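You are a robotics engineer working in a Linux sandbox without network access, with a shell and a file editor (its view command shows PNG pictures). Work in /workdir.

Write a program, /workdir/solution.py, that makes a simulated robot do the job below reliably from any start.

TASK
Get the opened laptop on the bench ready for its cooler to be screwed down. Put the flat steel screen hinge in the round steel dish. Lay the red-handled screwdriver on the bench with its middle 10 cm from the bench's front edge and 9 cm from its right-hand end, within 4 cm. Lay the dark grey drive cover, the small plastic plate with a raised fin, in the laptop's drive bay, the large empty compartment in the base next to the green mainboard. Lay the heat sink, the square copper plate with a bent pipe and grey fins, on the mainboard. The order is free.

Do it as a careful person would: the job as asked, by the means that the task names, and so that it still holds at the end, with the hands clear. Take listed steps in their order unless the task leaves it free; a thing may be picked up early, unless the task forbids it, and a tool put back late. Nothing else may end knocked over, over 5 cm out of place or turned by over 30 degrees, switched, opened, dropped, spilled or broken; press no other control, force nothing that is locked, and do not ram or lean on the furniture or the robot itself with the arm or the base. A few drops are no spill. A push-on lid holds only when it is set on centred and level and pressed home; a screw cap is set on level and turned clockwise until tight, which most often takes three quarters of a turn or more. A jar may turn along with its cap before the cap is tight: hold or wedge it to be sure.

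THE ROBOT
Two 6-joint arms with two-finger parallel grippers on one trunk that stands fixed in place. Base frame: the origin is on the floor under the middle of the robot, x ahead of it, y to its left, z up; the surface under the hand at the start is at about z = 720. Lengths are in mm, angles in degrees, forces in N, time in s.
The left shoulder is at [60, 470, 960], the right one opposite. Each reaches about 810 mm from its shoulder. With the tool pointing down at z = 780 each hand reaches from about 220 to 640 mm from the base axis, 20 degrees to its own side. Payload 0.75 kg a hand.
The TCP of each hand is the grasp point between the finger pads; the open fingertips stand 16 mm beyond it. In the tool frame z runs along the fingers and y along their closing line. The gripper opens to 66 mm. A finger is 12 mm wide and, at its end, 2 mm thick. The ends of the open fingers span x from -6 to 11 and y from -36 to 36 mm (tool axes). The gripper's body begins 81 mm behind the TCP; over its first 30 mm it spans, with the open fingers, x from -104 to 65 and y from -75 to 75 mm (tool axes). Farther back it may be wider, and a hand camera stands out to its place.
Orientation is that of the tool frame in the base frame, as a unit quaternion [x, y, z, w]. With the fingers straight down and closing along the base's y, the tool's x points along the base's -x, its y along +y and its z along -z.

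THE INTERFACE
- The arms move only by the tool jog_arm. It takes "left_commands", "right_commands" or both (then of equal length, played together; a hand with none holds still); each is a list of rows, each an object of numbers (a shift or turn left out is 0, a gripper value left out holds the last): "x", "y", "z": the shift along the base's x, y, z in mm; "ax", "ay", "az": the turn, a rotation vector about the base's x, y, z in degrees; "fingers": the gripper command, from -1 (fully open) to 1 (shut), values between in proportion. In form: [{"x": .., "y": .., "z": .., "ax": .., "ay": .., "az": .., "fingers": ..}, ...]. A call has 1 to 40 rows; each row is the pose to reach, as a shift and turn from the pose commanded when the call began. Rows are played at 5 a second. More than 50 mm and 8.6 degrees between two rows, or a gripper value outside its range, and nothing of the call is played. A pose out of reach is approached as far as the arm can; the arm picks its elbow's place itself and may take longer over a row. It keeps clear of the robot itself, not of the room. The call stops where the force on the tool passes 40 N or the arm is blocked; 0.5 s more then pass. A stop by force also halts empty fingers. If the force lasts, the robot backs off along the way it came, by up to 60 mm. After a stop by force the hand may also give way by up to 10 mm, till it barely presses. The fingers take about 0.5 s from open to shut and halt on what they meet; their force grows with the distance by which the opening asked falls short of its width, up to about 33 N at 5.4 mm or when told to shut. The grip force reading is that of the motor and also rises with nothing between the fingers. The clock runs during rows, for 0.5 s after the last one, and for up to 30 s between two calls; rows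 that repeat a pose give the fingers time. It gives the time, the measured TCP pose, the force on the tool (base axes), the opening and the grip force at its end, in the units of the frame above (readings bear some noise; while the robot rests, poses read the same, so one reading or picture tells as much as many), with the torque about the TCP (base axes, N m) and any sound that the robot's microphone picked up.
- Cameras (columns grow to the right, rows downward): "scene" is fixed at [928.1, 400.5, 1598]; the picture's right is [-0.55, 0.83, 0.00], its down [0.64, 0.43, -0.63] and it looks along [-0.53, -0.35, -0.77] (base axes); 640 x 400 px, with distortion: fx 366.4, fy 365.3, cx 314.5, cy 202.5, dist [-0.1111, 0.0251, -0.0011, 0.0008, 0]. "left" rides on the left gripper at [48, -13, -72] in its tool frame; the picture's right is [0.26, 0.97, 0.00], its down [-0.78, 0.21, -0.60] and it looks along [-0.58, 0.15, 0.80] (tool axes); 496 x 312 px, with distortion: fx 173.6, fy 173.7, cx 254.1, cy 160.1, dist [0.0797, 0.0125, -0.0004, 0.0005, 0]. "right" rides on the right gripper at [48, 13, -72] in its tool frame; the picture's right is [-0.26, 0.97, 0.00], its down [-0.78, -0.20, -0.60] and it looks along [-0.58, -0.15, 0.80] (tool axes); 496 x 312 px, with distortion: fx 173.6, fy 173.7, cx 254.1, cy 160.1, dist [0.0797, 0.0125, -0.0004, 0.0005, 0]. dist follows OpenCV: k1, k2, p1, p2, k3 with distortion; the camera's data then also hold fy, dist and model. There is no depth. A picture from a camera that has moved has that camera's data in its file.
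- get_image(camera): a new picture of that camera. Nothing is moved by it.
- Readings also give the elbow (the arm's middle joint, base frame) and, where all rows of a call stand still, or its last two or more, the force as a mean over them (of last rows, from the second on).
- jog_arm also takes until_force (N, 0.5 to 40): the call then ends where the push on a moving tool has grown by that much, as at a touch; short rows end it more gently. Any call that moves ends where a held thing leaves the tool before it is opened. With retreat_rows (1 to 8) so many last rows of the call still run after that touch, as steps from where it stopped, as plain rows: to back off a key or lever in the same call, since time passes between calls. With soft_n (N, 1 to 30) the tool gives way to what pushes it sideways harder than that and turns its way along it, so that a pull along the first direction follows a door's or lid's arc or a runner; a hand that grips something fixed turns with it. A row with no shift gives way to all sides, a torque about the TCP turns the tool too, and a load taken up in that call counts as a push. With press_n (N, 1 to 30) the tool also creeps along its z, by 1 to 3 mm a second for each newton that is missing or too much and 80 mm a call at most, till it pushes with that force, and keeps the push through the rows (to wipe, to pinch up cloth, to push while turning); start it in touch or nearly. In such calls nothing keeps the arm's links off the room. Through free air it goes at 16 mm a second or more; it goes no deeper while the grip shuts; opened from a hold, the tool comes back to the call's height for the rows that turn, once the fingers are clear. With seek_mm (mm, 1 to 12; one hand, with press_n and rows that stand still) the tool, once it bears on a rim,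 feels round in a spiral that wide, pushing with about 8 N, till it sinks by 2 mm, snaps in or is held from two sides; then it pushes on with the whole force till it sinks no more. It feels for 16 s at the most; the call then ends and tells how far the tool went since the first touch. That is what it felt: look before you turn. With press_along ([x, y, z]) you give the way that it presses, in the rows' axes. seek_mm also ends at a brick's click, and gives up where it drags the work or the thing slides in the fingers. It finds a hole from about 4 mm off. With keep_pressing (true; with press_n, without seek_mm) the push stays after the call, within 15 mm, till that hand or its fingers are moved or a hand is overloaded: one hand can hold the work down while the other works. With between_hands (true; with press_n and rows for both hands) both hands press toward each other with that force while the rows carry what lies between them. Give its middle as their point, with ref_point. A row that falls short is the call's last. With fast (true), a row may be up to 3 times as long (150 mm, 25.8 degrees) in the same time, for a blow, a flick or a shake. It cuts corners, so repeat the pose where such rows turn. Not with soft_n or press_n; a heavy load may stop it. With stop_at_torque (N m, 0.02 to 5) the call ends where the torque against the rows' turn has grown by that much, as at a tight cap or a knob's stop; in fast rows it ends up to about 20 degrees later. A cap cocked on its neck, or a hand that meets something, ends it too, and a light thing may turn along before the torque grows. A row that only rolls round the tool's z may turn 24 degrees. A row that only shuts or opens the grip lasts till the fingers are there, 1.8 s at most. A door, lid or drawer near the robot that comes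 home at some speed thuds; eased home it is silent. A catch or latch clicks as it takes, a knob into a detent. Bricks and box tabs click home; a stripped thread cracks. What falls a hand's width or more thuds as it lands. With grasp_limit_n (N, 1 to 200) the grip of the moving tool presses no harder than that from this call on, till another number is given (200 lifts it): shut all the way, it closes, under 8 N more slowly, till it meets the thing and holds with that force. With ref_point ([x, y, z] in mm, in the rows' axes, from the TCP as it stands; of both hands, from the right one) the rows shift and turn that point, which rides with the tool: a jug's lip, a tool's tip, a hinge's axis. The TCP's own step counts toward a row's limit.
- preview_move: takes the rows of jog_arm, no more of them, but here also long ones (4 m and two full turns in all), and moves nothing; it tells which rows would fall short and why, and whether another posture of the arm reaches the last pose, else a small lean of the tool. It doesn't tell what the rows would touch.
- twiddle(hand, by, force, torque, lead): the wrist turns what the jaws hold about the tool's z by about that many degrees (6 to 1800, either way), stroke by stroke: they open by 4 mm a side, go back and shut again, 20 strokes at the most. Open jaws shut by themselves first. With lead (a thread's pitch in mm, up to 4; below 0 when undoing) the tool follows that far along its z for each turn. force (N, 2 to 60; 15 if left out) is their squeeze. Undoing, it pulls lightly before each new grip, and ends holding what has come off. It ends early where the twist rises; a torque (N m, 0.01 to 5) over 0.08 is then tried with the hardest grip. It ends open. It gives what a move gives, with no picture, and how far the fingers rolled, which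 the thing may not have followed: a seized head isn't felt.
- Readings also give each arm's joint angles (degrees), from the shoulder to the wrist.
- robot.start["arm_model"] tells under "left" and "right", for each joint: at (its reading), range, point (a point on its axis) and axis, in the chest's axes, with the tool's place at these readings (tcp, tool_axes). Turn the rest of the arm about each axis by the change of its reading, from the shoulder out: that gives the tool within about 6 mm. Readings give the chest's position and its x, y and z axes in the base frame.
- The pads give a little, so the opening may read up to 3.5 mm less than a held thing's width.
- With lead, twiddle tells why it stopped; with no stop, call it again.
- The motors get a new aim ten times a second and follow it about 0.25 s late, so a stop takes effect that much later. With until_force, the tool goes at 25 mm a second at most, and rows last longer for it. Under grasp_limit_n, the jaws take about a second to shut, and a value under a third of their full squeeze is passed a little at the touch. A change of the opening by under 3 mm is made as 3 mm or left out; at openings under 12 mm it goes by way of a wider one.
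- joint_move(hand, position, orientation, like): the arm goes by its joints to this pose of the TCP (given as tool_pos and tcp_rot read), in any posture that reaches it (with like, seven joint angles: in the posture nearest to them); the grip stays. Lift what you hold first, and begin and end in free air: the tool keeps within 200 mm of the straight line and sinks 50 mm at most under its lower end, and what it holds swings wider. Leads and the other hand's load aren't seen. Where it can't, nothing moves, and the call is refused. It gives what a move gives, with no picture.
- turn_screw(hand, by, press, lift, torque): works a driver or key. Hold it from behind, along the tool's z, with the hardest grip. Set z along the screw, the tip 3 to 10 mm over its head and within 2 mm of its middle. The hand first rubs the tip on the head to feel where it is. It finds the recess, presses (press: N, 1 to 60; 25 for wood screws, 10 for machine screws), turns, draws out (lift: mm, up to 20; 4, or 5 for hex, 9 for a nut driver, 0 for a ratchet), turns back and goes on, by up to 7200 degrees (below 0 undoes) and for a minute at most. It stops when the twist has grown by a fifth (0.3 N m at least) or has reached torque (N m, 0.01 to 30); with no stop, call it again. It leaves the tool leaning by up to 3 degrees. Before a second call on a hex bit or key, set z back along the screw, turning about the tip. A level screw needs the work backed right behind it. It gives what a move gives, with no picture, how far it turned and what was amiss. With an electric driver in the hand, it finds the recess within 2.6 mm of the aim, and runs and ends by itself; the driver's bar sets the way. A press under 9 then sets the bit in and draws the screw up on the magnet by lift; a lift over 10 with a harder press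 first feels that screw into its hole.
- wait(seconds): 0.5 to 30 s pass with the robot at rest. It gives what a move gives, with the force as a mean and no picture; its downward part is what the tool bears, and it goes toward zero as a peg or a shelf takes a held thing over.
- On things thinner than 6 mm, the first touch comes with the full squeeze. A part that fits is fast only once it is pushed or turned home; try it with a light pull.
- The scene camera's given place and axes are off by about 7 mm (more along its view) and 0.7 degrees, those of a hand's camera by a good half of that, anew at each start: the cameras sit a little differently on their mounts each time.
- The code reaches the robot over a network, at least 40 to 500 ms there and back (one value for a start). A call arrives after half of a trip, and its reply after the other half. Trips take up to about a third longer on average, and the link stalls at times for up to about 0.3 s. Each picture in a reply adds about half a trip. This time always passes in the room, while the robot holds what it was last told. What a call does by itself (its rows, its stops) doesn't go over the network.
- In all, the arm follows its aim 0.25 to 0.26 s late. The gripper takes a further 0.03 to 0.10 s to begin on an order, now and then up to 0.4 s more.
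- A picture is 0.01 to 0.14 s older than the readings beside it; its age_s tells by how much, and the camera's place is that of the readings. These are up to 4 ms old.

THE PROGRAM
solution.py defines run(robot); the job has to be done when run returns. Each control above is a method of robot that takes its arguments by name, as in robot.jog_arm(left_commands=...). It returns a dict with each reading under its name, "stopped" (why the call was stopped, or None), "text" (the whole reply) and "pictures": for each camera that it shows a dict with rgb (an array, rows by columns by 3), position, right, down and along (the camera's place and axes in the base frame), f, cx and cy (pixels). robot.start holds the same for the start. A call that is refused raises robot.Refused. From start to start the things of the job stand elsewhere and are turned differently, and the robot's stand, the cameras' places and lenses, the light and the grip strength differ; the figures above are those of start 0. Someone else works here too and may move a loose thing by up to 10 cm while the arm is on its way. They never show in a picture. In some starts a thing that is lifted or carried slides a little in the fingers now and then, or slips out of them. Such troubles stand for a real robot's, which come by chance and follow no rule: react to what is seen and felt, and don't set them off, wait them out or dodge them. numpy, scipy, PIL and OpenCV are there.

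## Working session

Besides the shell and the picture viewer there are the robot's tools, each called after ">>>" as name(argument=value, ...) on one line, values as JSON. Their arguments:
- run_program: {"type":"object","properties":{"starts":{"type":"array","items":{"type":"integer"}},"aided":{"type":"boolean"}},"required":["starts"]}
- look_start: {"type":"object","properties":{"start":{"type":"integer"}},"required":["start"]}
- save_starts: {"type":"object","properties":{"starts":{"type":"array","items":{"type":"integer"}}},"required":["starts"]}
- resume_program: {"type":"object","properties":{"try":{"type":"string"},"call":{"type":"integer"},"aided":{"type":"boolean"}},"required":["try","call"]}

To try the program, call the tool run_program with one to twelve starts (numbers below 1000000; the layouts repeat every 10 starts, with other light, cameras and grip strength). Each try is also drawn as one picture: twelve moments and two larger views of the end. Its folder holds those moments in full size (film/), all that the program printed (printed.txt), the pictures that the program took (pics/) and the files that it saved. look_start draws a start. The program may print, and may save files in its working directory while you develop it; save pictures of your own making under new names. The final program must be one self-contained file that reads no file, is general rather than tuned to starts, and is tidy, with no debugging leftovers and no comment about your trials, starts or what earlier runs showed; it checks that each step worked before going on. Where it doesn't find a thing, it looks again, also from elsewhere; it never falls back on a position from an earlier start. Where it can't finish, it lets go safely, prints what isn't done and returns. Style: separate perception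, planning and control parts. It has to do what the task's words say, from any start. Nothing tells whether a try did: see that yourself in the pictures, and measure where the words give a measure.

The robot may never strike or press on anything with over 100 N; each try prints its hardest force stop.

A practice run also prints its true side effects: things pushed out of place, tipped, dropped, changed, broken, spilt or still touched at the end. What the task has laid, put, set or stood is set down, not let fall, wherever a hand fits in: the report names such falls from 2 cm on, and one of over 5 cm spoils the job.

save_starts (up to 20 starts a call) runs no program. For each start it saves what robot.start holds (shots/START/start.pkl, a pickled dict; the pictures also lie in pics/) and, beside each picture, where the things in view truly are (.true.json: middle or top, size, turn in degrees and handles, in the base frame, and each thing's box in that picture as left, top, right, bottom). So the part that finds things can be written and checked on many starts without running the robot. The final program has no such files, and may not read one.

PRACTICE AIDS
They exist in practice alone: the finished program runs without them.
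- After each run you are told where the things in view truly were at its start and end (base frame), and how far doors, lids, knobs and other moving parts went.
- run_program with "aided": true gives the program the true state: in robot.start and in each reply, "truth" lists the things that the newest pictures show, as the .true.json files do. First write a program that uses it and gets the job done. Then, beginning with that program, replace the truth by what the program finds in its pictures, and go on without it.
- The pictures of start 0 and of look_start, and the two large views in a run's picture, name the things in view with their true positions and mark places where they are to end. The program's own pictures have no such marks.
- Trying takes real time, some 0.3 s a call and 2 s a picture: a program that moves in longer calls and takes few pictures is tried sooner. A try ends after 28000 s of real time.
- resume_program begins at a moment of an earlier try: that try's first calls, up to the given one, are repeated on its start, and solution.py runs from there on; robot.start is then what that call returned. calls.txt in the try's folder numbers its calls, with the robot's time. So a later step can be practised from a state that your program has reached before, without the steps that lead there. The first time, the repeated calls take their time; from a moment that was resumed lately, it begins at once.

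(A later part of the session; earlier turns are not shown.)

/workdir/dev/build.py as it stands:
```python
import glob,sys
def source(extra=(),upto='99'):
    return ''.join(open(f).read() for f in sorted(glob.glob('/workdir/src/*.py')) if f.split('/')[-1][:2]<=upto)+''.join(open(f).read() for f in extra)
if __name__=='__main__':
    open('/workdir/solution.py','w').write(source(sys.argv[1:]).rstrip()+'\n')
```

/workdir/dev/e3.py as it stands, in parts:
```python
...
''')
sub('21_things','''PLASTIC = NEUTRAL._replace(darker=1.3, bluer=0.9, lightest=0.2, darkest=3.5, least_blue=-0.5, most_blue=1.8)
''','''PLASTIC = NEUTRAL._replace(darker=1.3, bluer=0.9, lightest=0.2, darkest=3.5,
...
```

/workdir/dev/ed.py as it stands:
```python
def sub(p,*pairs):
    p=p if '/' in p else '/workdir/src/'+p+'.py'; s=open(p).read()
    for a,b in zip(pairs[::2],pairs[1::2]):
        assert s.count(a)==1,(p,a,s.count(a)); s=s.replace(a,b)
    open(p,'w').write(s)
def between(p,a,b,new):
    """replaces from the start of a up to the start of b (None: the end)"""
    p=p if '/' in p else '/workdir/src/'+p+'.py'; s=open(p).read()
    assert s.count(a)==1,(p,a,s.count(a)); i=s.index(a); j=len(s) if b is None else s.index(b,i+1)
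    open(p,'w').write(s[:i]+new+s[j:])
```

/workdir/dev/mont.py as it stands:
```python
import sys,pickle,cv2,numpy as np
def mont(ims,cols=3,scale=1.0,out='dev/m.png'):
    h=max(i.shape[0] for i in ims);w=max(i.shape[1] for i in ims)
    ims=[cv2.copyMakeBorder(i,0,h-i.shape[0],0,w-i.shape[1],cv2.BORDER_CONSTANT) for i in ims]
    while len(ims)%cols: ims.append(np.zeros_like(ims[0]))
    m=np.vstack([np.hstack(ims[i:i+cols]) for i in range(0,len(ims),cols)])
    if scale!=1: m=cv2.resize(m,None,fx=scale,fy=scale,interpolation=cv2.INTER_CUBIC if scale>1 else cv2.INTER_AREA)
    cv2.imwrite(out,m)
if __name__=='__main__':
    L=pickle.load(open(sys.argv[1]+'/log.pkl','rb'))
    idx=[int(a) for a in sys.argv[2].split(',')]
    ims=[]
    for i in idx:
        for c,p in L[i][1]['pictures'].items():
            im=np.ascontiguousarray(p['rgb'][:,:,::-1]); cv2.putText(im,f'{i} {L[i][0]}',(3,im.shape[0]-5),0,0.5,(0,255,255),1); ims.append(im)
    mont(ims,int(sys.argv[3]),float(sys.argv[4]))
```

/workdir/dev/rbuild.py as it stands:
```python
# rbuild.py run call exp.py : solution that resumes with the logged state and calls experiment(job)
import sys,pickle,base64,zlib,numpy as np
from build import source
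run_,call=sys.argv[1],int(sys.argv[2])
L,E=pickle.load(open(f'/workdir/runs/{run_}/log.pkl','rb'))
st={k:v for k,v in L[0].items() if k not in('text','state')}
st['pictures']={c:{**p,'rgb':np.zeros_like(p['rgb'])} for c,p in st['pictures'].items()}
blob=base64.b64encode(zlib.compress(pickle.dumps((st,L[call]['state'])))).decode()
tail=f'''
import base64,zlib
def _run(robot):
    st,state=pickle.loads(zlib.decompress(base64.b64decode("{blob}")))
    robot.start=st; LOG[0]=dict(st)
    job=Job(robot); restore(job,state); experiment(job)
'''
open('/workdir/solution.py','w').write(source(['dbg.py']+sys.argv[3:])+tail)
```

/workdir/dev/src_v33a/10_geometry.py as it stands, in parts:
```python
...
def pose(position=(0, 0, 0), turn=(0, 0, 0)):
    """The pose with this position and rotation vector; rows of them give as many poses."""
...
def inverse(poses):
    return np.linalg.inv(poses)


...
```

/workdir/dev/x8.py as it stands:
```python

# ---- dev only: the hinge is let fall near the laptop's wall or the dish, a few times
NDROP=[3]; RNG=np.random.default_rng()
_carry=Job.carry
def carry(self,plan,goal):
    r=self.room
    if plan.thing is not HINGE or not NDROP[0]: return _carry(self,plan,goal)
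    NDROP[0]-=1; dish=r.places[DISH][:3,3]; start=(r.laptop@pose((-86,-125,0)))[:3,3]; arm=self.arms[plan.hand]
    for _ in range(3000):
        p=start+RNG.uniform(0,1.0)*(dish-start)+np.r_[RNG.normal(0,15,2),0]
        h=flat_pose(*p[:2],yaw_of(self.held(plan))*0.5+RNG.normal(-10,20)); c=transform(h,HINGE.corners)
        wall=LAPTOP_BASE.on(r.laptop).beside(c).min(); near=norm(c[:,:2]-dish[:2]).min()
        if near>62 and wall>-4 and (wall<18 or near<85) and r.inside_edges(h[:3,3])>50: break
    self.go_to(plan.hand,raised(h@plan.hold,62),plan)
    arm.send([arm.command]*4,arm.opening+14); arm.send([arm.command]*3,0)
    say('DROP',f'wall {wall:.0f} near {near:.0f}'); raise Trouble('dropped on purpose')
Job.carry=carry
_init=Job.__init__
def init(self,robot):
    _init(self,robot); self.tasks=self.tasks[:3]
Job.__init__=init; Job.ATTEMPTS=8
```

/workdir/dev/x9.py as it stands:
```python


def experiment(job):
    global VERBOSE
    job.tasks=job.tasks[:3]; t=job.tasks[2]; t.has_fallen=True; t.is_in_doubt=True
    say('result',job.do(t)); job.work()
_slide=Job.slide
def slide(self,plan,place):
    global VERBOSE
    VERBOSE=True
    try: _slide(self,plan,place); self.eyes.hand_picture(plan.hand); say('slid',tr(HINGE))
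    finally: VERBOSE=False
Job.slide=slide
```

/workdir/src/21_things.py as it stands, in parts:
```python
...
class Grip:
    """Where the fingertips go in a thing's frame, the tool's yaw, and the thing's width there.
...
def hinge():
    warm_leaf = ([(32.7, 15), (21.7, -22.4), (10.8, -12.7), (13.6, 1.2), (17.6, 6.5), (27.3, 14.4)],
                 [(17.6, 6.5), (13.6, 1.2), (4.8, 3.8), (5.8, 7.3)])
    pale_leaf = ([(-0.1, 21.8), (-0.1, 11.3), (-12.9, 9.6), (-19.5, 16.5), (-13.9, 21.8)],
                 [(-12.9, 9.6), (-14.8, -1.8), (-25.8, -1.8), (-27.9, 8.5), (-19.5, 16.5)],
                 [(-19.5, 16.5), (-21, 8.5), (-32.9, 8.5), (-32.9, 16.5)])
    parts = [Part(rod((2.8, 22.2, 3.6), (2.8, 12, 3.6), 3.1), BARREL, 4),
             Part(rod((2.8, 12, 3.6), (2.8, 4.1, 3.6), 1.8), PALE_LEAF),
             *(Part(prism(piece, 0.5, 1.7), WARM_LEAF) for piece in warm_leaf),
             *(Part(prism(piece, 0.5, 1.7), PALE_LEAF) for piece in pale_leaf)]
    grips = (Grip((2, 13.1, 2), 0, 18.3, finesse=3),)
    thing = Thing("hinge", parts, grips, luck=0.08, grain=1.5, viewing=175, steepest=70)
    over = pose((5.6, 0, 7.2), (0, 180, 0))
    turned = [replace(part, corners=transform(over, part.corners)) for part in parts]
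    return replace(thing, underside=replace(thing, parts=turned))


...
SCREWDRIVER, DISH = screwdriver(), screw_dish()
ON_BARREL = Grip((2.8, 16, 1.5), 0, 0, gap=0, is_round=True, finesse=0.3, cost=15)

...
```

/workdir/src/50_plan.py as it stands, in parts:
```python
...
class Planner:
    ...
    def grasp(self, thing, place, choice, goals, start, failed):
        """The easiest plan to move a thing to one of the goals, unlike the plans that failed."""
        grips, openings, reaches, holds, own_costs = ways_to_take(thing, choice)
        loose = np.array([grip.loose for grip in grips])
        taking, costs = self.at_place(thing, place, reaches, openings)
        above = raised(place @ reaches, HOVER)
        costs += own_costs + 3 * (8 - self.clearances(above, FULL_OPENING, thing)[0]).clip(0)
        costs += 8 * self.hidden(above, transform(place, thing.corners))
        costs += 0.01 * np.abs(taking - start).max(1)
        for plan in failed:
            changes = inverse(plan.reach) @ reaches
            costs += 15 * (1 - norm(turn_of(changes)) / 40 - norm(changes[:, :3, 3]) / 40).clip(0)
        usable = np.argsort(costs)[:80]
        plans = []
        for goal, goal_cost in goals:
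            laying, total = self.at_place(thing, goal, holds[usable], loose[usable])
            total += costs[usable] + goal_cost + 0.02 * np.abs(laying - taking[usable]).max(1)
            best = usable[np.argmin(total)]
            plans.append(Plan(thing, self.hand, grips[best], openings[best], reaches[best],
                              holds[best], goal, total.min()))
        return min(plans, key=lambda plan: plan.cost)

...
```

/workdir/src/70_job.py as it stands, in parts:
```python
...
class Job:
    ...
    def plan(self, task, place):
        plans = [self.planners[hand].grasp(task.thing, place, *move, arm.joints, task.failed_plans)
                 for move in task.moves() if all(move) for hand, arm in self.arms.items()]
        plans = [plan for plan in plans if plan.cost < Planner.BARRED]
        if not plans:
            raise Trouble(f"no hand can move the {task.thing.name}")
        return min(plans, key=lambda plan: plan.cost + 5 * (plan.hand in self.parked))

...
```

```bash
cd /workdir; cut -c1-190 runs/043_start254/dbg.txt; cat dev/t120.py
```

```text
[7] askew hinge 130 [ 414.2 -103.2  730.4] y177 t28 q0.56 s0.96 look1  T [ 404. -108.  733.] y181 t153 z717.0
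[14] askew hinge 45 [ 414.4 -103.4  730.7] y179 t29 q0.53 s0.96 look1  T [ 404. -108.  733.] y181 t153 z717.0
[16] find dish [ 386.1 -195.6  720. ] y0 t0 q0.71 s0.87   T [ 381. -199.  741.] y-94 t0 z720.0
[16] plan dish right w5 cost 1.6 lean 0 roll 0 goal [ -40.3 -343.2    0. ] y-0 t0
[18] find dish [ 384.3 -194.5  720. ] y0 t0 q0.80 s0.76   T [ 381. -199.  741.] y-94 t0 z720.0
[20] gone? dish False q0.83 s0.51 d0  T [ 381. -199.  741.] y-94 t0 z720.0
[23] lowered open 22.8 miss [-0.5 -0.5  2.2] f [1.3, 0.7, 6.0]
[24] fingers 0 5.1
[26] dragged open 5.1 miss [0.1 0.1 0.5] f [6.1, 12.2, -5.3]
[27] fingers 23 23.1
[30] find dish [ 418.2 -270.   720. ] y0 t0 q0.66 s0.93   T [ 413. -273.  741.] y-93 t0 z720.0
[30] plan hinge right w0 cost 39.6 lean 0 roll -24 goal [ -30.9 -204.7    8.2] y178 t29
[32] find hinge [ 414.6 -103.3  730.8] y178 t29 q0.70 s1.00   T [ 404. -108.  733.] y181 t153 z717.0
[33]   f r aim [ 411.8 -118.   744.1] miss [0.7 1.3 0.6] f [-10.5, -10.3, 4.8]
[34]   f r aim [ 411.8 -118.   739.7] miss [0.6 2.4 1.3] f [-8.5, -8.8, 4.5]
[35]   f r aim [ 411.8 -118.   736. ] miss [ 0.1  1.1 -0.6] f [-9.8, -8.9, 4.5]
[36]   f r aim [ 411.8 -118.   730.4] miss [3.  2.2 2.8] f [-0.1, 0.7, 5.2]
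[37]   f r aim [ 411.8 -118.   728.2] miss [3.  1.9 4.3] f [7.0, 5.1, 12.0]
[37] lowered open 0.0 miss [3.  1.9 8.4] f [7.0, 5.1, 12.0]
[38]   f r aim [ 423.1 -145.9  721.4] miss [0.5 5.4 0.2] f [6.1, 11.1, 10.2]
[39]   f r aim [ 423.3 -145.7  721.5] miss [ 0.1 -1.1 -0.4] f [12.1, 15.2, -5.7]
[39] dragged open 0.0 miss [ 0.1 -1.1 -0.4] f [12.1, 15.2, -5.7]
[40] slid  T [ 409. -114.  723.] y160 t174 z717.0
[41] fingers 8 8.1
[44] find hinge [ 418.7 -113.   720. ] y161 t0 q0.71 s0.94 next q0.52 s0.80  T [ 409. -114.  723.] y160 t174 z717.0
[46] find dish [ 417.1 -270.2  720. ] y0 t0 q0.65 s0.86 next q0.37 s0.67  T [ 413. -273.  741.] y-93 t0 z720.0
[48] plan hinge right w0 cost 19.5 lean 0 roll -5 goal [ -58.9 -208.1    0. ] y161 t0
[51] find hinge [ 418.2 -112.7  720. ] y160 t0 q0.77 s0.87   T [ 409. -114.  723.] y160 t174 z717.0
[52]   f r aim [ 410.3 -126.8  741.5] miss [0.8 0.8 1.3] f [2.8, 2.0, 4.4]
[53]   f r aim [ 410.3 -126.8  737.8] miss [-1.2 -0.6 -1. ] f [-5.3, -6.1, 5.5]
[54]   f r aim [ 410.3 -126.7  731.8] miss [-1.4  0.1  0.9] f [-2.3, -0.1, 5.2]
[55]   f r aim [ 410.3 -126.7  727.8] miss [-1.5 -0.   0. ] f [-5.2, -3.5, 7.6]
[56]   f r aim [ 410.3 -126.7  724.5] miss [0.4 0.7 2.7] f [-6.8, -3.9, 9.5]
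[56] lowered open 0.0 miss [0.4 0.8 5.7] f [-6.8, -3.9, 9.5]
[57]   f r aim [ 389.7 -148.5  721.5] miss [6.4 4.6 5.4] f [12.0, 13.5, -1.6]
[58]   f r aim [ 389.8 -148.4  721.6] miss [3.4 2.3 5.8] f [8.9, 8.0, -0.8]
[59]   f r aim [ 389.8 -148.3  721.5] miss [2.3 1.8 5.1] f [5.7, 3.8, 15.7]
[59] dragged open 0.0 miss [2.5 1.9 5.1] f [5.7, 3.8, 15.7]
[60] slid  T [ 393. -133.  723.] y160 t179 z719.0
[61] fingers 8 7.8
[64] find hinge [ 397.6 -137.3  720. ] y160 t0 q0.77 s1.00   T [ 389. -139.  723.] y160 t174 z717.0
[66] find dish [ 417. -272.  720.] y0 t0 q0.75 s0.83   T [ 413. -273.  741.] y-93 t0 z720.0
[66] plan dish right w5 cost 1.8 lean 0 roll 0 goal [  -2.7 -361.3    0. ] y0 t0
[68] find dish [ 416.5 -269.2  720. ] y0 t0 q0.76 s0.85   T [ 413. -273.  741.] y-93 t0 z720.0
[70] gone? dish False q0.73 s0.55 d1  T [ 413. -273.  741.] y-93 t0 z720.0
[74] lowered open 23.1 miss [-1.1 -1.7  0.1] f [-4.7, -2.8, 6.0]
[75] fingers 0 5.7
[77] dragged open 5.4 miss [-0.4  1.6  0.6] f [-14.6, -2.7, 7.1]
[78] fingers 23 22.5
[81] find dish [ 453.4 -282.7  720. ] y1 t0 q0.68 s0.96   T [ 448. -285.  741.] y-89 t0 z720.0
[83] plan hinge right w18.3 cost 5.3 lean -8 roll 0 goal [  -3.4 -356.7   14.5] y151 t0
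[85] find hinge [ 398.2 -138.2  720. ] y159 t0 q0.72 s1.00   T [ 389. -139.  723.] y160 t174 z717.0
[90] lowered open 36.3 miss [ 0.6 -0.5  3.4] f [-8.6, -10.6, 11.3]
[91] fingers 0 0.0
[92] fingers 36 36.0
[93] PRINT hinge: the fingers missed the hinge
[100] askew hinge 130 [ 398.3 -121.6  720.3] y-178 t6 q0.69 s1.00 look1  T [ 388. -125.  723.] y181 t174 z717.0
[107] askew hinge 45 [ 398.3 -121.6  720.8] y-179 t6 q0.73 s1.00 look1  T [ 388. -125.  723.] y181 t174 z717.0
[109] find dish [ 454.  -282.2  720. ] y1 t0 q0.63 s0.98   T [ 448. -285.  741.] y-89 t0 z720.0
[111] plan hinge right w0 cost 21.6 lean 16 roll 5 goal [ -79.6 -216.8    0. ] y-179 t0
[113] find hinge [ 397.7 -121.7  720. ] y-179 t0 q0.58 s0.99 next q0.54 s0.49  T [ 388. -125.  723.] y181 t174 z717.0
[114]   f r aim [ 395.2 -137.8  741.5] miss [1.2 0.3 2. ] f [2.7, 3.4, 5.9]
[115]   f r aim [ 395.2 -137.7  738.5] miss [ 0.6 -1.1 -0.1] f [2.9, 3.7, 6.3]
[116]   f r aim [ 395.2 -137.8  733.4] miss [-2.4 -2.6 -1.7] f [-6.1, -6.9, 5.8]
[117]   f r aim [ 395.2 -137.8  726.7] miss [-0.5 -0.9  1.1] f [-7.9, -9.8, 11.4]
[117] lowered open 0.0 miss [-0.5 -0.9  6.3] f [-7.9, -9.8, 11.4]
[118]   f r aim [ 374.7 -158.8  721.5] miss [2.1 1.8 1. ] f [12.1, 13.4, -6.1]
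[119]   f r aim [ 374.7 -158.8  721.5] miss [-1.1 -0.1  1.1] f [6.9, 5.7, -4.7]
[119] dragged open 0.0 miss [-1.1 -0.1  1.1] f [6.9, 5.7, -4.7]
[120] slid  T [ 392. -130.  723.] y170 t174 z717.0
[121] fingers 8 7.8
[124] find hinge [ 401.5 -127.5  720. ] y171 t0 q0.64 s0.96 next q0.42 s0.67  T [ 392. -130.  723.] y170 t174 z717.0
[126] find dish [ 454.2 -282.3  720. ] y1 t0 q0.66 s0.91 next q0.32 s1.00  T [ 448. -285.  741.] y-89 t0 z720.0
[128] plan hinge right w18.3 cost 21.4 lean 16 roll 0 goal [  -2.6 -356.2   14.5] y150 t0
[131] find hinge [ 400.9 -127.2  720. ] y171 t0 q0.64 s1.00   T [ 392. -130.  723.] y170 t174 z717.0
[135] lowered open 36.0 miss [0.8 0.6 2. ] f [-0.6, 0.1, 5.0]
[136] fingers 0 23.1
[138] tipped? hinge False 0.9s  T [ 393. -133.  771.] y173 t177 z766.0
[140] gone? dish False q0.85 s0.44 d2  T [ 448. -285.  741.] y-89 t0 z720.0
[147] lowered open 23.1 miss [ 1.2 -0.4  1.6] f [-2.2, -1.7, 1.9]
[148] fingers 36 36.0
[151] find hinge [ 456.8 -286.   734.5] y149 t0 q0.52 s1.00 next q0.26 s1.00  T [ 448. -286.  737.] y149 t174 z731.0
[151] result True
[153] find screwdriver [ 379. -349.  720.] y149 t0 q0.64 s1.00   T [ 374. -351.  728.] y149 t30 z715.0
[155] find dish [ 453.6 -283.9  720. ] y1 t0 q0.77 s0.93   T [ 448. -285.  741.] y-89 t0 z720.0
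[155] plan dish right w5 cost 1.8 lean 0 roll 0 goal [ -70.4 -269.2    0. ] y-0 t0
[157] find dish [ 452.  -282.2  720. ] y1 t0 q0.72 s0.83   T [ 448. -285.  741.] y-89 t0 z720.0
[159] gone? dish False q0.75 s0.51 d1  T [ 448. -285.  741.] y-89 t0 z720.0
[162] lowered open 23.4 miss [-0.4  0.1  1.1] f [-2.4, -1.7, 6.6]
[163] fingers 0 5.4
[165] dragged open 5.7 miss [ 0.7 -0.5  1.3] f [-6.4, -16.0, 9.2]
[166] fingers 23 22.8
[169] find dish [ 387.8 -205.9  720. ] y-1 t0 q0.72 s0.87   T [ 383. -208.  741.] y-94 t0 z720.0
[171] find hinge [ 392.2 -212.9  734.5] y142 t0 q0.67 s1.00   T [ 383. -213.  737.] y140 t174 z731.0
[173] find screwdriver [ 377.8 -349.   720. ] y149 t0 q0.75 s1.00   T [ 374. -351.  728.] y149 t30 z715.0
[175] find dish [ 387.8 -204.9  720. ] y-1 t0 q0.72 s0.94   T [ 383. -208.  741.] y-94 t0 z720.0
[177] find hinge [ 391.9 -212.9  734.5] y142 t0 q0.70 s1.00   T [ 383. -213.  737.] y140 t174 z731.0
[178] PRINT calls 179 pics 51 cpu 94
import cv2,glob,sys,numpy as np
from mont import mont
run=sys.argv[1]; fs=sorted(glob.glob(f'/workdir/runs/{run}/pics/*.png'))
if len(sys.argv)==2: print([f.split('/')[-1][:-4] for f in fs]); sys.exit()
ims=[]
for n in sys.argv[4].split(','):
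    f=[f for f in fs if int(f.split('/')[-1].split('_')[0])==int(n)][0]
    im=cv2.imread(f); im=cv2.resize(im,None,fx=float(sys.argv[3]),fy=float(sys.argv[3])); cv2.putText(im,n,(3,im.shape[0]-6),0,0.55,(0,255,255),2); ims.append(im)
mont(ims,int(sys.argv[2]),1,'m.png')
```

```bash
cd /workdir/dev; python3 - <<'E'
from ed import *
sub('21_things','over = pose((5.6, 0, 7.2), (0, 180, 0))','over = pose((4, 0, 7.2), (0, 180, 0))',
'Grip((2.8, 16, 1.5), 0, 0,','Grip((2, 12, 1.5), 0, 0,')
sub('50_plan','''        for plan in failed:
            changes = inverse(plan.reach) @ reaches
''','''        for changes in (inverse(plan.reach) @ reaches for plan in failed if plan.grip in choice):
''')
E
grep -n DROP ../runs/042_start256/dbg.txt; python3 rbuild.py 042_start256 96 x9.py
```

```text
30:[94] DROP wall 4 near 68
```

>>> resume_program(try="042_start256", call=96, aided=true)

```text
start 256: the program ran to its end; ended at 516 s after 117 calls; force stops 0; side effects: none; picture: runs/044_start256/film.png
truly, at the start (base frame, mm): steel screen hinge middle [415.0, -5.0, 739.0], turned -90.0 degrees; screw dish middle [379.0, -138.0, 741.0], turned 1.0 degrees; red screwdriver middle [625.0, -137.0, 729.0], turned -131.0 degrees; repair bench top [688.0, 433.0, 720.0], turned -90.0 degrees; grey drive cover middle [595.0, 478.0, 733.0], turned 111.0 degrees; laptop drive bay top [483.0, 218.0, 723.0], turned -90.0 degrees; copper heat sink middle [389.0, 477.0, 725.0], turned -77.0 degrees; green mainboard middle [474.0, 68.0, 734.0], turned -90.0 degrees; opened laptop middle [501.0, 120.0, 731.0], turned -90.0 degrees; laptop screen lid middle [691.0, 119.0, 835.0], turned to 124.0 degrees (shut 0.0, open 124.0); silver fan lead middle [585.0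, 112.0, 745.0]; white antenna wire middle [744.0, 304.0, 721.0]; silver fan rotor middle [582.0, 63.0, 743.0], turned to 0.0 degrees (shut 0.0, open 360.0); silver blower fan middle [588.0, 63.0, 742.0], turned -76.0 degrees
truly, at the end (base frame, mm): steel screen hinge middle [382.0, -143.0, 737.0], turned 88.0 degrees; screw dish middle [381.0, -138.0, 741.0], turned -4.0 degrees; red screwdriver middle [423.0, -293.0, 728.0], turned -94.0 degrees; repair bench top [688.0, 433.0, 720.0], turned -90.0 degrees; grey drive cover middle [595.0, 478.0, 733.0], turned 111.0 degrees; laptop drive bay top [483.0, 218.0, 723.0], turned -90.0 degrees; copper heat sink middle [389.0, 477.0, 725.0], turned -77.0 degrees; green mainboard middle [474.0, 68.0, 734.0], turned -90.0 degrees
truly, parts that move: laptop screen lid turns from 0 (shut) to 124 (open) degrees: 124 at the start, 124 to 124.2 on the way, 124.2 at the end; silver fan rotor turns from 0 (shut) to 360 (open) degrees: 0 at the start, 0 to 0 on the way, 0 at the end; mainboard start button slides from 0 (shut) to 1 (open) mm: -0 at the start, -0 to -0 on the way, -0 at the end
calls 118 pics 34 cpu 53
```

```bash
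cd /workdir; grep -v "  f r aim" runs/044_start256/dbg.txt | cut -c1-170
```

```text
[8] askew hinge 130 [433.  -54.5 730.3] y172 t27 q0.52 s0.99 look1  T [429. -57. 733.] y176 t153 z717.0
[15] askew hinge 45 [433.5 -54.7 730.6] y173 t28 q0.51 s0.96 look1  T [429. -57. 733.] y176 t153 z717.0
[17] find dish [ 380.  -138.5  720. ] y0 t0 q0.76 s0.84   T [ 379. -138.  741.] y1 t0 z720.0
[17] plan dish right w5 cost 2.5 lean 0 roll 0 goal [  77.9 -260.4    0. ] y-0 t0
[19] find dish [ 378.9 -136.   720. ] y0 t0 q0.80 s0.73   T [ 379. -138.  741.] y1 t0 z720.0
[21] gone? dish False q0.79 s0.53 d0  T [ 379. -138.  741.] y1 t0 z720.0
[25] lowered open 23.2 miss [-0.9 -1.2 -0.3] f [-1.0, -3.9, 4.8]
[26] fingers 0 7.0
[28] dragged open 6.7 miss [0.1 1.  1.8] f [-22.6, -13.2, 7.0]
[29] fingers 23 22.7
[32] find dish [ 580.2 -138.7  720. ] y0 t0 q0.71 s0.85   T [ 578. -140.  741.] y0 t0 z720.0
[32] plan hinge right w0 cost 17.9 lean 0 roll 5 goal [ -68.4 -206.1    5.9] y173 t28
[34] find hinge [434.1 -55.4 730.4] y173 t28 q0.68 s1.00   T [429. -57. 733.] y177 t153 z717.0
[38] lowered open 0.0 miss [ 2.7 -0.3  6.9] f [-5.2, -8.1, 15.6]
[39] dragged open 0.0 miss [-0.5  1.5  0.2] f [9.2, 10.8, -6.4]
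[40] slid  T [435. -65. 723.] y159 t174 z717.0
[41] fingers 8 7.4
[44] find hinge [438.5 -65.2 720. ] y160 t0 q0.75 s0.86 next q0.68 s0.36  T [435. -65. 723.] y159 t174 z717.0
[46] find dish [ 580.  -138.2  720. ] y0 t0 q0.71 s0.84   T [ 578. -140.  741.] y0 t0 z720.0
[48] plan hinge right w0 cost 19.3 lean 0 roll -14 goal [ -64.1 -216.7    0. ] y160 t0
[51] find hinge [438.2 -65.9 720. ] y160 t0 q0.72 s0.88   T [435. -65. 723.] y159 t174 z717.0
[57] lowered open 0.0 miss [1.3 1.1 6.4] f [-4.3, -5.0, 10.7]
[60] dragged open 0.0 miss [1.2 3.4 6. ] f [-4.8, 3.3, 18.5]
[61] slid  T [435. -90. 723.] y158 t180 z720.0
[62] fingers 8 7.7
[65] find hinge [435.9 -97.7 720. ] y158 t0 q0.73 s1.00   T [432. -97. 723.] y157 t174 z717.0
[67] find dish [ 579.9 -140.8  720. ] y0 t0 q0.81 s0.85   T [ 578. -140.  741.] y0 t0 z720.0
[69] plan hinge right w18.3 cost 4.7 lean 16 roll 0 goal [  77.5 -262.9   14.5] y-180 t0
[71] find hinge [436.  -97.3 720. ] y158 t0 q0.62 s1.00 next q0.34 s0.63  T [432. -97. 723.] y157 t174 z717.0
[75] lowered open 36.0 miss [0.3 1.3 0.9] f [-5.8, -5.5, 5.0]
[76] fingers 0 23.0
[78] tipped? hinge False 1.0s  T [432. -98. 771.] y157 t174 z765.0
[80] gone? dish False q0.77 s0.37 d3  T [ 578. -140.  741.] y0 t0 z720.0
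[84] lowered open 23.0 miss [-4.2 -1.8  1.8] f [20.1, 11.5, -5.5]
[85] fingers 36 36.2
[88] find hinge [ 576.7 -144.2  734.5] y179 t0 q0.67 s1.00   T [ 572. -146.  737.] y179 t174 z731.0
[88] result True
[90] find screwdriver [ 424.  -291.3  720. ] y-94 t0 q0.69 s0.98   T [ 423. -293.  728.] y-94 t30 z715.0
[92] find dish [ 580.2 -138.5  720. ] y0 t0 q0.71 s0.92   T [ 578. -140.  741.] y0 t0 z720.0
[92] plan dish right w5 cost 3.4 lean 0 roll 0 goal [-122.4 -257.4    0. ] y-0 t0
[94] find dish [ 577.3 -138.6  720. ] y0 t0 q0.76 s0.69 next q0.38 s0.56  T [ 578. -140.  741.] y0 t0 z720.0
[96] gone? dish False q0.75 s0.48 d1  T [ 578. -140.  741.] y0 t0 z720.0
[101] lowered open 23.2 miss [ 0.2 -1.1  0.4] f [4.9, 4.0, 3.9]
[102] fingers 0 6.5
[104] dragged open 6.7 miss [-0.7 -0.4 -0.8] f [11.7, 11.0, -4.2]
[105] fingers 23 22.7
[108] find dish [ 382.  -138.8  720. ] y-0 t0 q0.74 s0.84   T [ 381. -138.  741.] y-4 t0 z720.0
[110] find hinge [ 386.6 -141.9  734.5] y-180 t0 q0.67 s1.00   T [ 382. -143.  737.] y178 t174 z731.0
[112] find screwdriver [ 424.4 -293.   720. ] y-94 t0 q0.69 s1.00   T [ 423. -293.  728.] y-94 t30 z715.0
[114] find dish [ 381.9 -138.7  720. ] y-0 t0 q0.76 s0.84   T [ 381. -138.  741.] y-4 t0 z720.0
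[116] find hinge [ 386.8 -141.9  734.5] y180 t0 q0.63 s1.00   T [ 382. -143.  737.] y178 t174 z731.0
[117] PRINT calls 118 pics 34 cpu 53
```

```bash
cd /workdir/dev; sed -i 's/wall>-4 and (wall<18 or near<85)/wall>-22 and (wall<10 or near<80)/; s/Job.ATTEMPTS=8/Job.ATTEMPTS=9/' x8.py; python3 build.py dbg.py x8.py
```

```text
(no output)
```

>>> run_program(starts=[260,261,262,265,267,268], aided=true)

```text
start 260: the program ran to its end; ended at 759 s after 334 calls; force stops 0; side effects: none; picture: runs/045_start260/film.png
truly, at the start (base frame, mm): steel screen hinge middle [365.0, -55.0, 739.0], turned -90.0 degrees; screw dish middle [385.0, -327.0, 741.0], turned 144.0 degrees; red screwdriver middle [584.0, -197.0, 729.0], turned -157.0 degrees; repair bench top [638.0, 383.0, 720.0], turned -90.0 degrees; grey drive cover middle [571.0, 440.0, 733.0], turned -121.0 degrees; laptop drive bay top [433.0, 168.0, 723.0], turned -90.0 degrees; copper heat sink middle [409.0, 367.0, 725.0], turned -66.0 degrees; green mainboard middle [424.0, 18.0, 734.0], turned -90.0 degrees; opened laptop middle [451.0, 70.0, 731.0], turned -90.0 degrees; laptop screen lid middle [641.0, 69.0, 835.0], turned to 124.0 degrees (shut 0.0, open 124.0); silver fan rotor middle [532.0, 13.0, 743.0], turned to 0.0 degrees (shut 0.0, open 360.0); silver blower fan middle [538.0, 13.0, 742.0], turned -76.0 degrees; white antenna wire middle [694.0, 254.0, 721.0]
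truly, at the end (base frame, mm): steel screen hinge middle [407.0, -310.0, 737.0], turned -30.0 degrees; screw dish middle [406.0, -312.0, 741.0], turned 143.0 degrees; red screwdriver middle [366.0, -369.0, 728.0], turned -31.0 degrees; repair bench top [638.0, 383.0, 720.0], turned -90.0 degrees; grey drive cover middle [571.0, 440.0, 733.0], turned -121.0 degrees; laptop drive bay top [433.0, 168.0, 723.0], turned -90.0 degrees; copper heat sink middle [409.0, 367.0, 725.0], turned -66.0 degrees; green mainboard middle [424.0, 18.0, 734.0], turned -90.0 degrees
truly, parts that move: laptop screen lid turns from 0 (shut) to 124 (open) degrees: 124 at the start, 124 to 125.1 on the way, 125.1 at the end; silver fan rotor turns from 0 (shut) to 360 (open) degrees: 0 at the start, 0 to 0 on the way, 0 at the end; mainboard start button slides from 0 (shut) to 1 (open) mm: -0 at the start, -0 to -0 on the way, -0 at the end
hinge: dropped on purpose
hinge: dropped on purpose
hinge: dropped on purpose
All four things are at their places.
calls 335 pics 102 cpu 233

start 261: the program ran to its end; ended at 694 s after 329 calls; force stops 0; side effects: none; picture: runs/045_start261/film.png
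truly, at the start (base frame, mm): steel screen hinge middle [365.0, -55.0, 739.0], turned -90.0 degrees; screw dish middle [383.0, -329.0, 741.0], turned -164.0 degrees; red screwdriver middle [558.0, -172.0, 729.0], turned -38.0 degrees; repair bench top [638.0, 383.0, 720.0], turned -90.0 degrees; grey drive cover middle [567.0, 423.0, 733.0], turned -107.0 degrees; laptop drive bay top [433.0, 168.0, 723.0], turned -90.0 degrees; copper heat sink middle [407.0, 355.0, 725.0], turned 102.0 degrees; green mainboard middle [424.0, 18.0, 734.0], turned -90.0 degrees; opened laptop middle [451.0, 70.0, 731.0], turned -90.0 degrees; silver fan rotor middle [532.0, 13.0, 743.0], turned to 0.0 degrees (shut 0.0, open 360.0); laptop screen lid middle [641.0, 69.0, 835.0], turned to 124.0 degrees (shut 0.0, open 124.0); silver blower fan middle [538.0, 13.0, 742.0], turned -76.0 degrees
truly, at the end (base frame, mm): steel screen hinge middle [404.0, -288.0, 737.0], turned -58.0 degrees; screw dish middle [401.0, -290.0, 741.0], turned -145.0 degrees; red screwdriver middle [374.0, -363.0, 728.0], turned -32.0 degrees; repair bench top [638.0, 383.0, 720.0], turned -90.0 degrees; grey drive cover middle [567.0, 423.0, 733.0], turned -107.0 degrees; laptop drive bay top [433.0, 168.0, 723.0], turned -90.0 degrees; copper heat sink middle [407.0, 355.0, 725.0], turned 102.0 degrees; green mainboard middle [424.0, 18.0, 734.0], turned -90.0 degrees
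truly, parts that move: silver fan rotor turns from 0 (shut) to 360 (open) degrees: 0 at the start, 0 to 0 on the way, 0 at the end; laptop screen lid turns from 0 (shut) to 124 (open) degrees: 124 at the start, 124 to 124 on the way, 124 at the end; mainboard start button slides from 0 (shut) to 1 (open) mm: -0 at the start, -0 to -0 on the way, -0 at the end
hinge: dropped on purpose
hinge: dropped on purpose
hinge: dropped on purpose
All four things are at their places.
calls 330 pics 100 cpu 210

start 262: the program ran to its end; ended at 772 s after 371 calls; force stops 0; side effects: none; picture: runs/045_start262/film.png
truly, at the start (base frame, mm): steel screen hinge middle [315.0, -55.0, 739.0], turned -90.0 degrees; screw dish middle [290.0, -262.0, 741.0], turned 14.0 degrees; red screwdriver middle [585.0, -194.0, 729.0], turned -67.0 degrees; repair bench top [588.0, 383.0, 720.0], turned -90.0 degrees; grey drive cover middle [475.0, 379.0, 733.0], turned 175.0 degrees; laptop drive bay top [383.0, 168.0, 723.0], turned -90.0 degrees; copper heat sink middle [319.0, 482.0, 725.0], turned 45.0 degrees; green mainboard middle [374.0, 18.0, 734.0], turned -90.0 degrees; opened laptop middle [401.0, 70.0, 731.0], turned -90.0 degrees; laptop screen lid middle [591.0, 69.0, 835.0], turned to 124.0 degrees (shut 0.0, open 124.0); silver fan rotor middle [482.0, 13.0, 743.0], turned to 0.0 degrees (shut 0.0, open 360.0); silver blower fan middle [488.0, 13.0, 742.0], turned -76.0 degrees
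truly, at the end (base frame, mm): steel screen hinge middle [301.0, -267.0, 737.0], turned -145.0 degrees; screw dish middle [297.0, -264.0, 741.0], turned -3.0 degrees; red screwdriver middle [328.0, -368.0, 728.0], turned 1.0 degrees; repair bench top [588.0, 383.0, 720.0], turned -90.0 degrees; grey drive cover middle [475.0, 379.0, 733.0], turned 175.0 degrees; laptop drive bay top [383.0, 168.0, 723.0], turned -90.0 degrees; copper heat sink middle [319.0, 482.0, 725.0], turned 45.0 degrees; green mainboard middle [374.0, 18.0, 734.0], turned -90.0 degrees; white ribbon cable middle [582.0, -381.0, 721.0], its own corners [[548.0, -367.0, 720.0], [609.0, -405.0, 720.0], [616.0, -395.0, 720.0], [555.0, -357.0, 720.0]], 100% lying open
truly, parts that move: laptop screen lid turns from 0 (shut) to 124 (open) degrees: 124 at the start, 124 to 124.3 on the way, 124.3 at the end; silver fan rotor turns from 0 (shut) to 360 (open) degrees: 0 at the start, 0 to 0 on the way, 0 at the end; mainboard start button slides from 0 (shut) to 1 (open) mm: -0 at the start, -0 to -0 on the way, -0 at the end
hinge: the right hand stopped in row 4 (right hand): the held thing left the tool; the commanded pose is now the measured one
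hinge: dropped on purpose
hinge: dropped on purpose
hinge: the right hand stopped in row 3 (right hand): the held thing left the tool; the commanded pose is now the measured one
All four things are at their places.
calls 372 pics 111 cpu 231

start 265: the program ran to its end; ended at 679 s after 322 calls; force stops 0; side effects: none; picture: runs/045_start265/film.png
truly, at the start (base frame, mm): steel screen hinge middle [415.0, -5.0, 739.0], turned -90.0 degrees; screw dish middle [395.0, -149.0, 741.0], turned 9.0 degrees; red screwdriver middle [612.0, -137.0, 729.0], turned -108.0 degrees; repair bench top [688.0, 433.0, 720.0], turned -90.0 degrees; grey drive cover middle [569.0, 501.0, 733.0], turned -176.0 degrees; laptop drive bay top [483.0, 218.0, 723.0], turned -90.0 degrees; copper heat sink middle [434.0, 377.0, 725.0], turned 1.0 degrees; green mainboard middle [474.0, 68.0, 734.0], turned -90.0 degrees; opened laptop middle [501.0, 120.0, 731.0], turned -90.0 degrees; silver fan rotor middle [582.0, 63.0, 743.0], turned to 0.0 degrees (shut 0.0, open 360.0); silver blower fan middle [588.0, 63.0, 742.0], turned -76.0 degrees; laptop screen lid middle [691.0, 119.0, 835.0], turned to 124.0 degrees (shut 0.0, open 124.0)
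truly, at the end (base frame, mm): steel screen hinge middle [405.0, -159.0, 737.0], turned -23.0 degrees; screw dish middle [396.0, -155.0, 741.0], turned -6.0 degrees; red screwdriver middle [425.0, -300.0, 728.0], turned -44.0 degrees; repair bench top [688.0, 433.0, 720.0], turned -90.0 degrees; grey drive cover middle [569.0, 501.0, 733.0], turned -176.0 degrees; laptop drive bay top [483.0, 218.0, 723.0], turned -90.0 degrees; copper heat sink middle [434.0, 377.0, 725.0], turned 1.0 degrees; green mainboard middle [474.0, 68.0, 734.0], turned -90.0 degrees
truly, parts that move: silver fan rotor turns from 0 (shut) to 360 (open) degrees: 0 at the start, 0 to 0 on the way, 0 at the end; laptop screen lid turns from 0 (shut) to 124 (open) degrees: 124 at the start, 124 to 124.2 on the way, 124.2 at the end; mainboard start button slides from 0 (shut) to 1 (open) mm: -0 at the start, -0 to -0 on the way, -0 at the end
screwdriver: the screwdriver has tipped between the fingers
hinge: dropped on purpose
hinge: dropped on purpose
hinge: the right hand has no clear way
All four things are at their places.
calls 323 pics 99 cpu 212

start 267: the program ran to its end; ended at 728 s after 350 calls; force stops 0; side effects: none; picture: runs/045_start267/film.png
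truly, at the start (base frame, mm): steel screen hinge middle [415.0, -55.0, 739.0], turned -90.0 degrees; screw dish middle [451.0, -325.0, 741.0], turned 168.0 degrees; red screwdriver middle [620.0, -251.0, 729.0], turned 64.0 degrees; repair bench top [688.0, 383.0, 720.0], turned -90.0 degrees; grey drive cover middle [617.0, 388.0, 733.0], turned -137.0 degrees; laptop drive bay top [483.0, 168.0, 723.0], turned -90.0 degrees; copper heat sink middle [400.0, 407.0, 725.0], turned -62.0 degrees; green mainboard middle [474.0, 18.0, 734.0], turned -90.0 degrees; silver fan rotor middle [582.0, 13.0, 743.0], turned to 0.0 degrees (shut 0.0, open 360.0); silver blower fan middle [588.0, 13.0, 742.0], turned -76.0 degrees; opened laptop middle [501.0, 70.0, 731.0], turned -90.0 degrees; laptop screen lid middle [691.0, 69.0, 835.0], turned to 124.0 degrees (shut 0.0, open 124.0)
truly, at the end (base frame, mm): steel screen hinge middle [481.0, -300.0, 737.0], turned -89.0 degrees; screw dish middle [478.0, -299.0, 741.0], turned 163.0 degrees; red screwdriver middle [420.0, -358.0, 728.0], turned 135.0 degrees; repair bench top [688.0, 383.0, 720.0], turned -90.0 degrees; grey drive cover middle [617.0, 388.0, 733.0], turned -137.0 degrees; laptop drive bay top [483.0, 168.0, 723.0], turned -90.0 degrees; copper heat sink middle [400.0, 407.0, 725.0], turned -62.0 degrees; green mainboard middle [474.0, 18.0, 734.0], turned -90.0 degrees
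truly, parts that move: silver fan rotor turns from 0 (shut) to 360 (open) degrees: 0 at the start, 0 to 0 on the way, 0 at the end; laptop screen lid turns from 0 (shut) to 124 (open) degrees: 124 at the start, 124 to 124 on the way, 124 at the end; mainboard start button slides from 0 (shut) to 1 (open) mm: -0 at the start, -0 to -0 on the way, -0 at the end
hinge: dropped on purpose
hinge: dropped on purpose
hinge: dropped on purpose
All four things are at their places.
calls 351 pics 107 cpu 225

start 268: the program ran to its end; ended at 652 s after 300 calls; force stops 0; side effects: none; picture: runs/045_start268/film.png
truly, at the start (base frame, mm): steel screen hinge middle [365.0, -5.0, 739.0], turned -90.0 degrees; screw dish middle [377.0, -192.0, 741.0], turned -93.0 degrees; red screwdriver middle [538.0, -124.0, 729.0], turned -38.0 degrees; repair bench top [638.0, 434.0, 720.0], turned -90.0 degrees; grey drive cover middle [469.0, 505.0, 733.0], turned -148.0 degrees; laptop drive bay top [433.0, 218.0, 723.0], turned -90.0 degrees; copper heat sink middle [416.0, 371.0, 725.0], turned -90.0 degrees; green mainboard middle [424.0, 68.0, 734.0], turned -90.0 degrees; opened laptop middle [451.0, 120.0, 731.0], turned -90.0 degrees; laptop screen lid middle [641.0, 120.0, 835.0], turned to 124.0 degrees (shut 0.0, open 124.0); silver fan rotor middle [532.0, 63.0, 743.0], turned to 0.0 degrees (shut 0.0, open 360.0); silver blower fan middle [538.0, 63.0, 742.0], turned -76.0 degrees; white antenna wire middle [694.0, 304.0, 721.0]
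truly, at the end (base frame, mm): steel screen hinge middle [391.0, -197.0, 737.0], turned -110.0 degrees; screw dish middle [387.0, -190.0, 741.0], turned -78.0 degrees; red screwdriver middle [373.0, -299.0, 728.0], turned -14.0 degrees; repair bench top [638.0, 434.0, 720.0], turned -90.0 degrees; grey drive cover middle [469.0, 505.0, 733.0], turned -148.0 degrees; laptop drive bay top [433.0, 218.0, 723.0], turned -90.0 degrees; copper heat sink middle [416.0, 371.0, 725.0], turned -90.0 degrees; green mainboard middle [424.0, 68.0, 734.0], turned -90.0 degrees
truly, parts that move: laptop screen lid turns from 0 (shut) to 124 (open) degrees: 124 at the start, 124 to 124.1 on the way, 124.1 at the end; silver fan rotor turns from 0 (shut) to 360 (open) degrees: 0 at the start, 0 to 0 on the way, 0 at the end; mainboard start button slides from 0 (shut) to 1 (open) mm: -0 at the start, -0 to -0 on the way, -0 at the end
hinge: dropped on purpose
hinge: dropped on purpose
hinge: dropped on purpose
All four things are at their places.
calls 301 pics 93 cpu 195
```

```bash
cd /workdir; for d in runs/045_*; do echo == $d; grep -A900 DROP $d/dbg.txt | grep "DROP\|plan hinge\|plan dish\|PRINT\|askew hinge 45" | sed 's/ goal.*//' | cut -c1-120; done
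```

```text
== runs/045_start260
[124] DROP wall -18 near 188
[126] PRINT hinge: dropped on purpose
[141] askew hinge 45 [ 361.2 -140.3  718.9] y10 t1 q0.67 s1.00 look0  T [ 363. -141.  723.] y10 t0 z720.0
[145] plan hinge right w0 cost 17.0 lean 0 roll 14
[163] plan hinge right w18.3 cost 13.2 lean 0 roll 5
[176] DROP wall -14 near 170
[178] PRINT hinge: dropped on purpose
[192] askew hinge 45 [ 352.1 -119.6  730.6] y-43 t27 q0.69 s0.97 look0  T [ 355. -122.  735.] y-47 t26 z715.0
[196] plan hinge right w0 cost 24.6 lean -8 roll -5
[215] plan hinge right w0 cost 28.9 lean -16 roll 0
[221] plan hinge right w0 cost 26.6 lean -16 roll 0
[237] plan hinge right w0 cost 26.7 lean 16 roll 0
[254] plan hinge right w0 cost 27.0 lean 16 roll -14
[272] plan hinge right w18.3 cost 24.0 lean -16 roll 5
[285] DROP wall -14 near 177
[287] PRINT hinge: dropped on purpose
[301] askew hinge 45 [ 357.7 -157.   718.7] y72 t2 q0.65 s1.00 look0  T [ 359. -158.  723.] y72 t0 z720.0
[305] plan hinge right w18.3 cost 1.3 lean 0 roll 0
[334] PRINT All four things are at their places.
[334] PRINT calls 335 pics 102 cpu 233
== runs/045_start261
[146] DROP wall -19 near 173
[148] PRINT hinge: dropped on purpose
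[162] askew hinge 45 [ 361.1 -137.6  719. ] y5 t5 q0.62 s1.00 look0  T [ 355. -136.  723.] y7 t0 z720.0
[166] plan hinge right w0 cost 19.4 lean 0 roll 14
[183] plan dish right w5 cost 1.3 lean 0 roll 0
[199] plan hinge right w18.3 cost 0.9 lean 0 roll 0
[211] DROP wall -15 near 193
[213] PRINT hinge: dropped on purpose
[227] askew hinge 45 [ 375.  -132.8  718.3] y-6 t2 q0.63 s1.00 look0  T [ 369. -132.  723.] y-6 t0 z720.0
[231] plan hinge right w0 cost 25.9 lean 0 roll -14
[250] plan hinge right w18.3 cost 10.6 lean 0 roll 0
[262] DROP wall 94 near 75
[264] PRINT hinge: dropped on purpose
[278] askew hinge 45 [ 541.8 -212.   722.5] y56 t6 q0.71 s1.00 look1  T [ 538. -206.  723.] y56 t174 z717.0
[282] plan hinge right w18.3 cost 1.7 lean 0 roll 0
[306] plan dish right w5 cost 1.3 lean 0 roll 0
[329] PRINT All four things are at their places.
[329] PRINT calls 330 pics 100 cpu 210
== runs/045_start262
[122] DROP wall -19 near 137
[124] PRINT hinge: dropped on purpose
[138] askew hinge 45 [ 264.7 -139.9  718.8] y-30 t2 q0.65 s1.00 look0  T [ 269. -139.  723.] y-29 t0 z720.0
[140] plan dish right w5 cost 3.0 lean 0 roll 0
[159] plan hinge right w0 cost 19.1 lean -8 roll 0
[176] plan dish right w5 cost 2.5 lean 0 roll 0
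[194] plan hinge right w18.3 cost 5.1 lean -8 roll 0
[206] DROP wall -7 near 137
[208] PRINT hinge: dropped on purpose
[222] askew hinge 45 [ 338.7 -127.5  727.8] y-23 t21 q0.70 s1.00 look0  T [ 344. -127.  732.] y-25 t19 z716.0
[226] plan hinge right w0 cost 25.7 lean -8 roll -5
[246] plan hinge right w0 cost 27.5 lean 0 roll -14
[265] plan dish right w5 cost 2.5 lean 0 roll 0
[284] plan hinge right w18.3 cost 1.0 lean 0 roll 0
[304] PRINT hinge: the right hand stopped in row 3 (right hand): the held thing left the tool; the commanded pose is now
[318] askew hinge 45 [ 456.1 -290.4  731.2] y-60 t3 q0.58 s1.00 look0  T [ 460. -289.  737.] y-60 t0 z734.0
[322] plan hinge right w18.3 cost 0.5 lean 0 roll 0
[347] plan dish right w5 cost 2.8 lean 0 roll 0
[371] PRINT All four things are at their places.
[371] PRINT calls 372 pics 111 cpu 231
== runs/045_start265
[134] DROP wall 5 near 64
[136] PRINT hinge: dropped on purpose
[150] askew hinge 45 [418.7 -59.7 720.2] y157 t6 q0.82 s1.00 look1  T [404. -67. 723.] y157 t174 z717.0
[152] plan dish right w5 cost 1.5 lean 0 roll 0
[169] plan hinge right w0 cost 17.0 lean 0 roll 14
[188] plan dish right w5 cost 1.6 lean 0 roll 0
[204] plan hinge right w18.3 cost 0.8 lean 0 roll 0
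[217] DROP wall 2 near 147
[219] PRINT hinge: dropped on purpose
[233] askew hinge 45 [434.5 -78.8 719.8] y107 t5 q0.77 s1.00 look1  T [422. -83. 723.] y106 t174 z717.0
[237] plan hinge right w18.3 cost 1.0 lean 0 roll 0
[255] PRINT hinge: the right hand has no clear way
[269] askew hinge 45 [430.5 -78.8 719.9] y105 t6 q0.77 s1.00 look1  T [418. -83. 723.] y104 t174 z717.0
[273] plan hinge right w18.3 cost 1.5 lean 0 roll 0
[299] plan dish right w5 cost 1.7 lean 0 roll 0
[322] PRINT All four things are at their places.
[322] PRINT calls 323 pics 99 cpu 212
== runs/045_start267
[123] DROP wall -1 near 173
[125] PRINT hinge: dropped on purpose
[139] askew hinge 45 [ 418.9 -124.9  718.9] y3 t2 q0.66 s1.00 look0  T [ 419. -126.  723.] y3 t0 z720.0
[143] plan hinge right w0 cost 30.7 lean 7 roll 24
[161] plan hinge right w18.3 cost 8.7 lean 0 roll 0
[174] DROP wall 99 near 78
[176] PRINT hinge: dropped on purpose
[190] askew hinge 45 [ 468.5 -209.   718.9] y22 t3 q0.65 s1.00 look0  T [ 468. -211.  723.] y22 t0 z720.0
[192] plan dish right w5 cost 2.4 lean 0 roll 0
[209] plan hinge right w18.3 cost 0.9 lean 0 roll 0
[219] DROP wall 5 near 197
[221] PRINT hinge: dropped on purpose
[235] askew hinge 45 [ 485.6 -134.9  718.9] y33 t3 q0.62 s1.00 look0  T [ 485. -137.  723.] y33 t0 z720.0
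[239] plan hinge right w0 cost 23.2 lean -7 roll -24
[257] plan hinge right w0 cost 21.6 lean 8 roll 0
[277] plan hinge right w18.3 cost 18.8 lean 8 roll 5
[326] plan dish right w5 cost 2.9 lean 0 roll 0
[350] PRINT All four things are at their places.
[350] PRINT calls 351 pics 107 cpu 225
== runs/045_start268
[97] DROP wall -7 near 105
[99] PRINT hinge: dropped on purpose
[113] askew hinge 45 [365.7 -77.1 718.9] y13 t1 q0.65 s1.00 look0  T [365. -77. 723.] y14 t0 z720.0
[115] plan dish right w5 cost 1.7 lean 0 roll 0
[131] plan hinge right w0 cost 31.7 lean 7 roll 24
[149] plan hinge right w18.3 cost 10.2 lean 8 roll 0
[164] DROP wall 0 near 134
[166] PRINT hinge: dropped on purpose
[180] askew hinge 45 [389.2 -77.1 719.1] y13 t2 q0.65 s1.00 look0  T [389. -77. 723.] y13 t0 z720.0
[184] plan hinge right w0 cost 35.4 lean -8 roll -14
[202] plan dish right w5 cost 1.8 lean 0 roll 0
[219] plan hinge right w18.3 cost 11.2 lean 8 roll 0
[232] DROP wall -18 near 187
[234] PRINT hinge: dropped on purpose
[248] askew hinge 45 [355.5 -57.3 739.4] y-9 t3 q0.77 s1.00 look0  T [355. -57. 743.] y-9 t0 z740.0
[252] plan hinge right w18.3 cost 55.4 lean 0 roll 0
[277] plan dish right w5 cost 2.0 lean 0 roll 0
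[300] PRINT All four things are at their places.
[300] PRINT calls 301 pics 93 cpu 195
```

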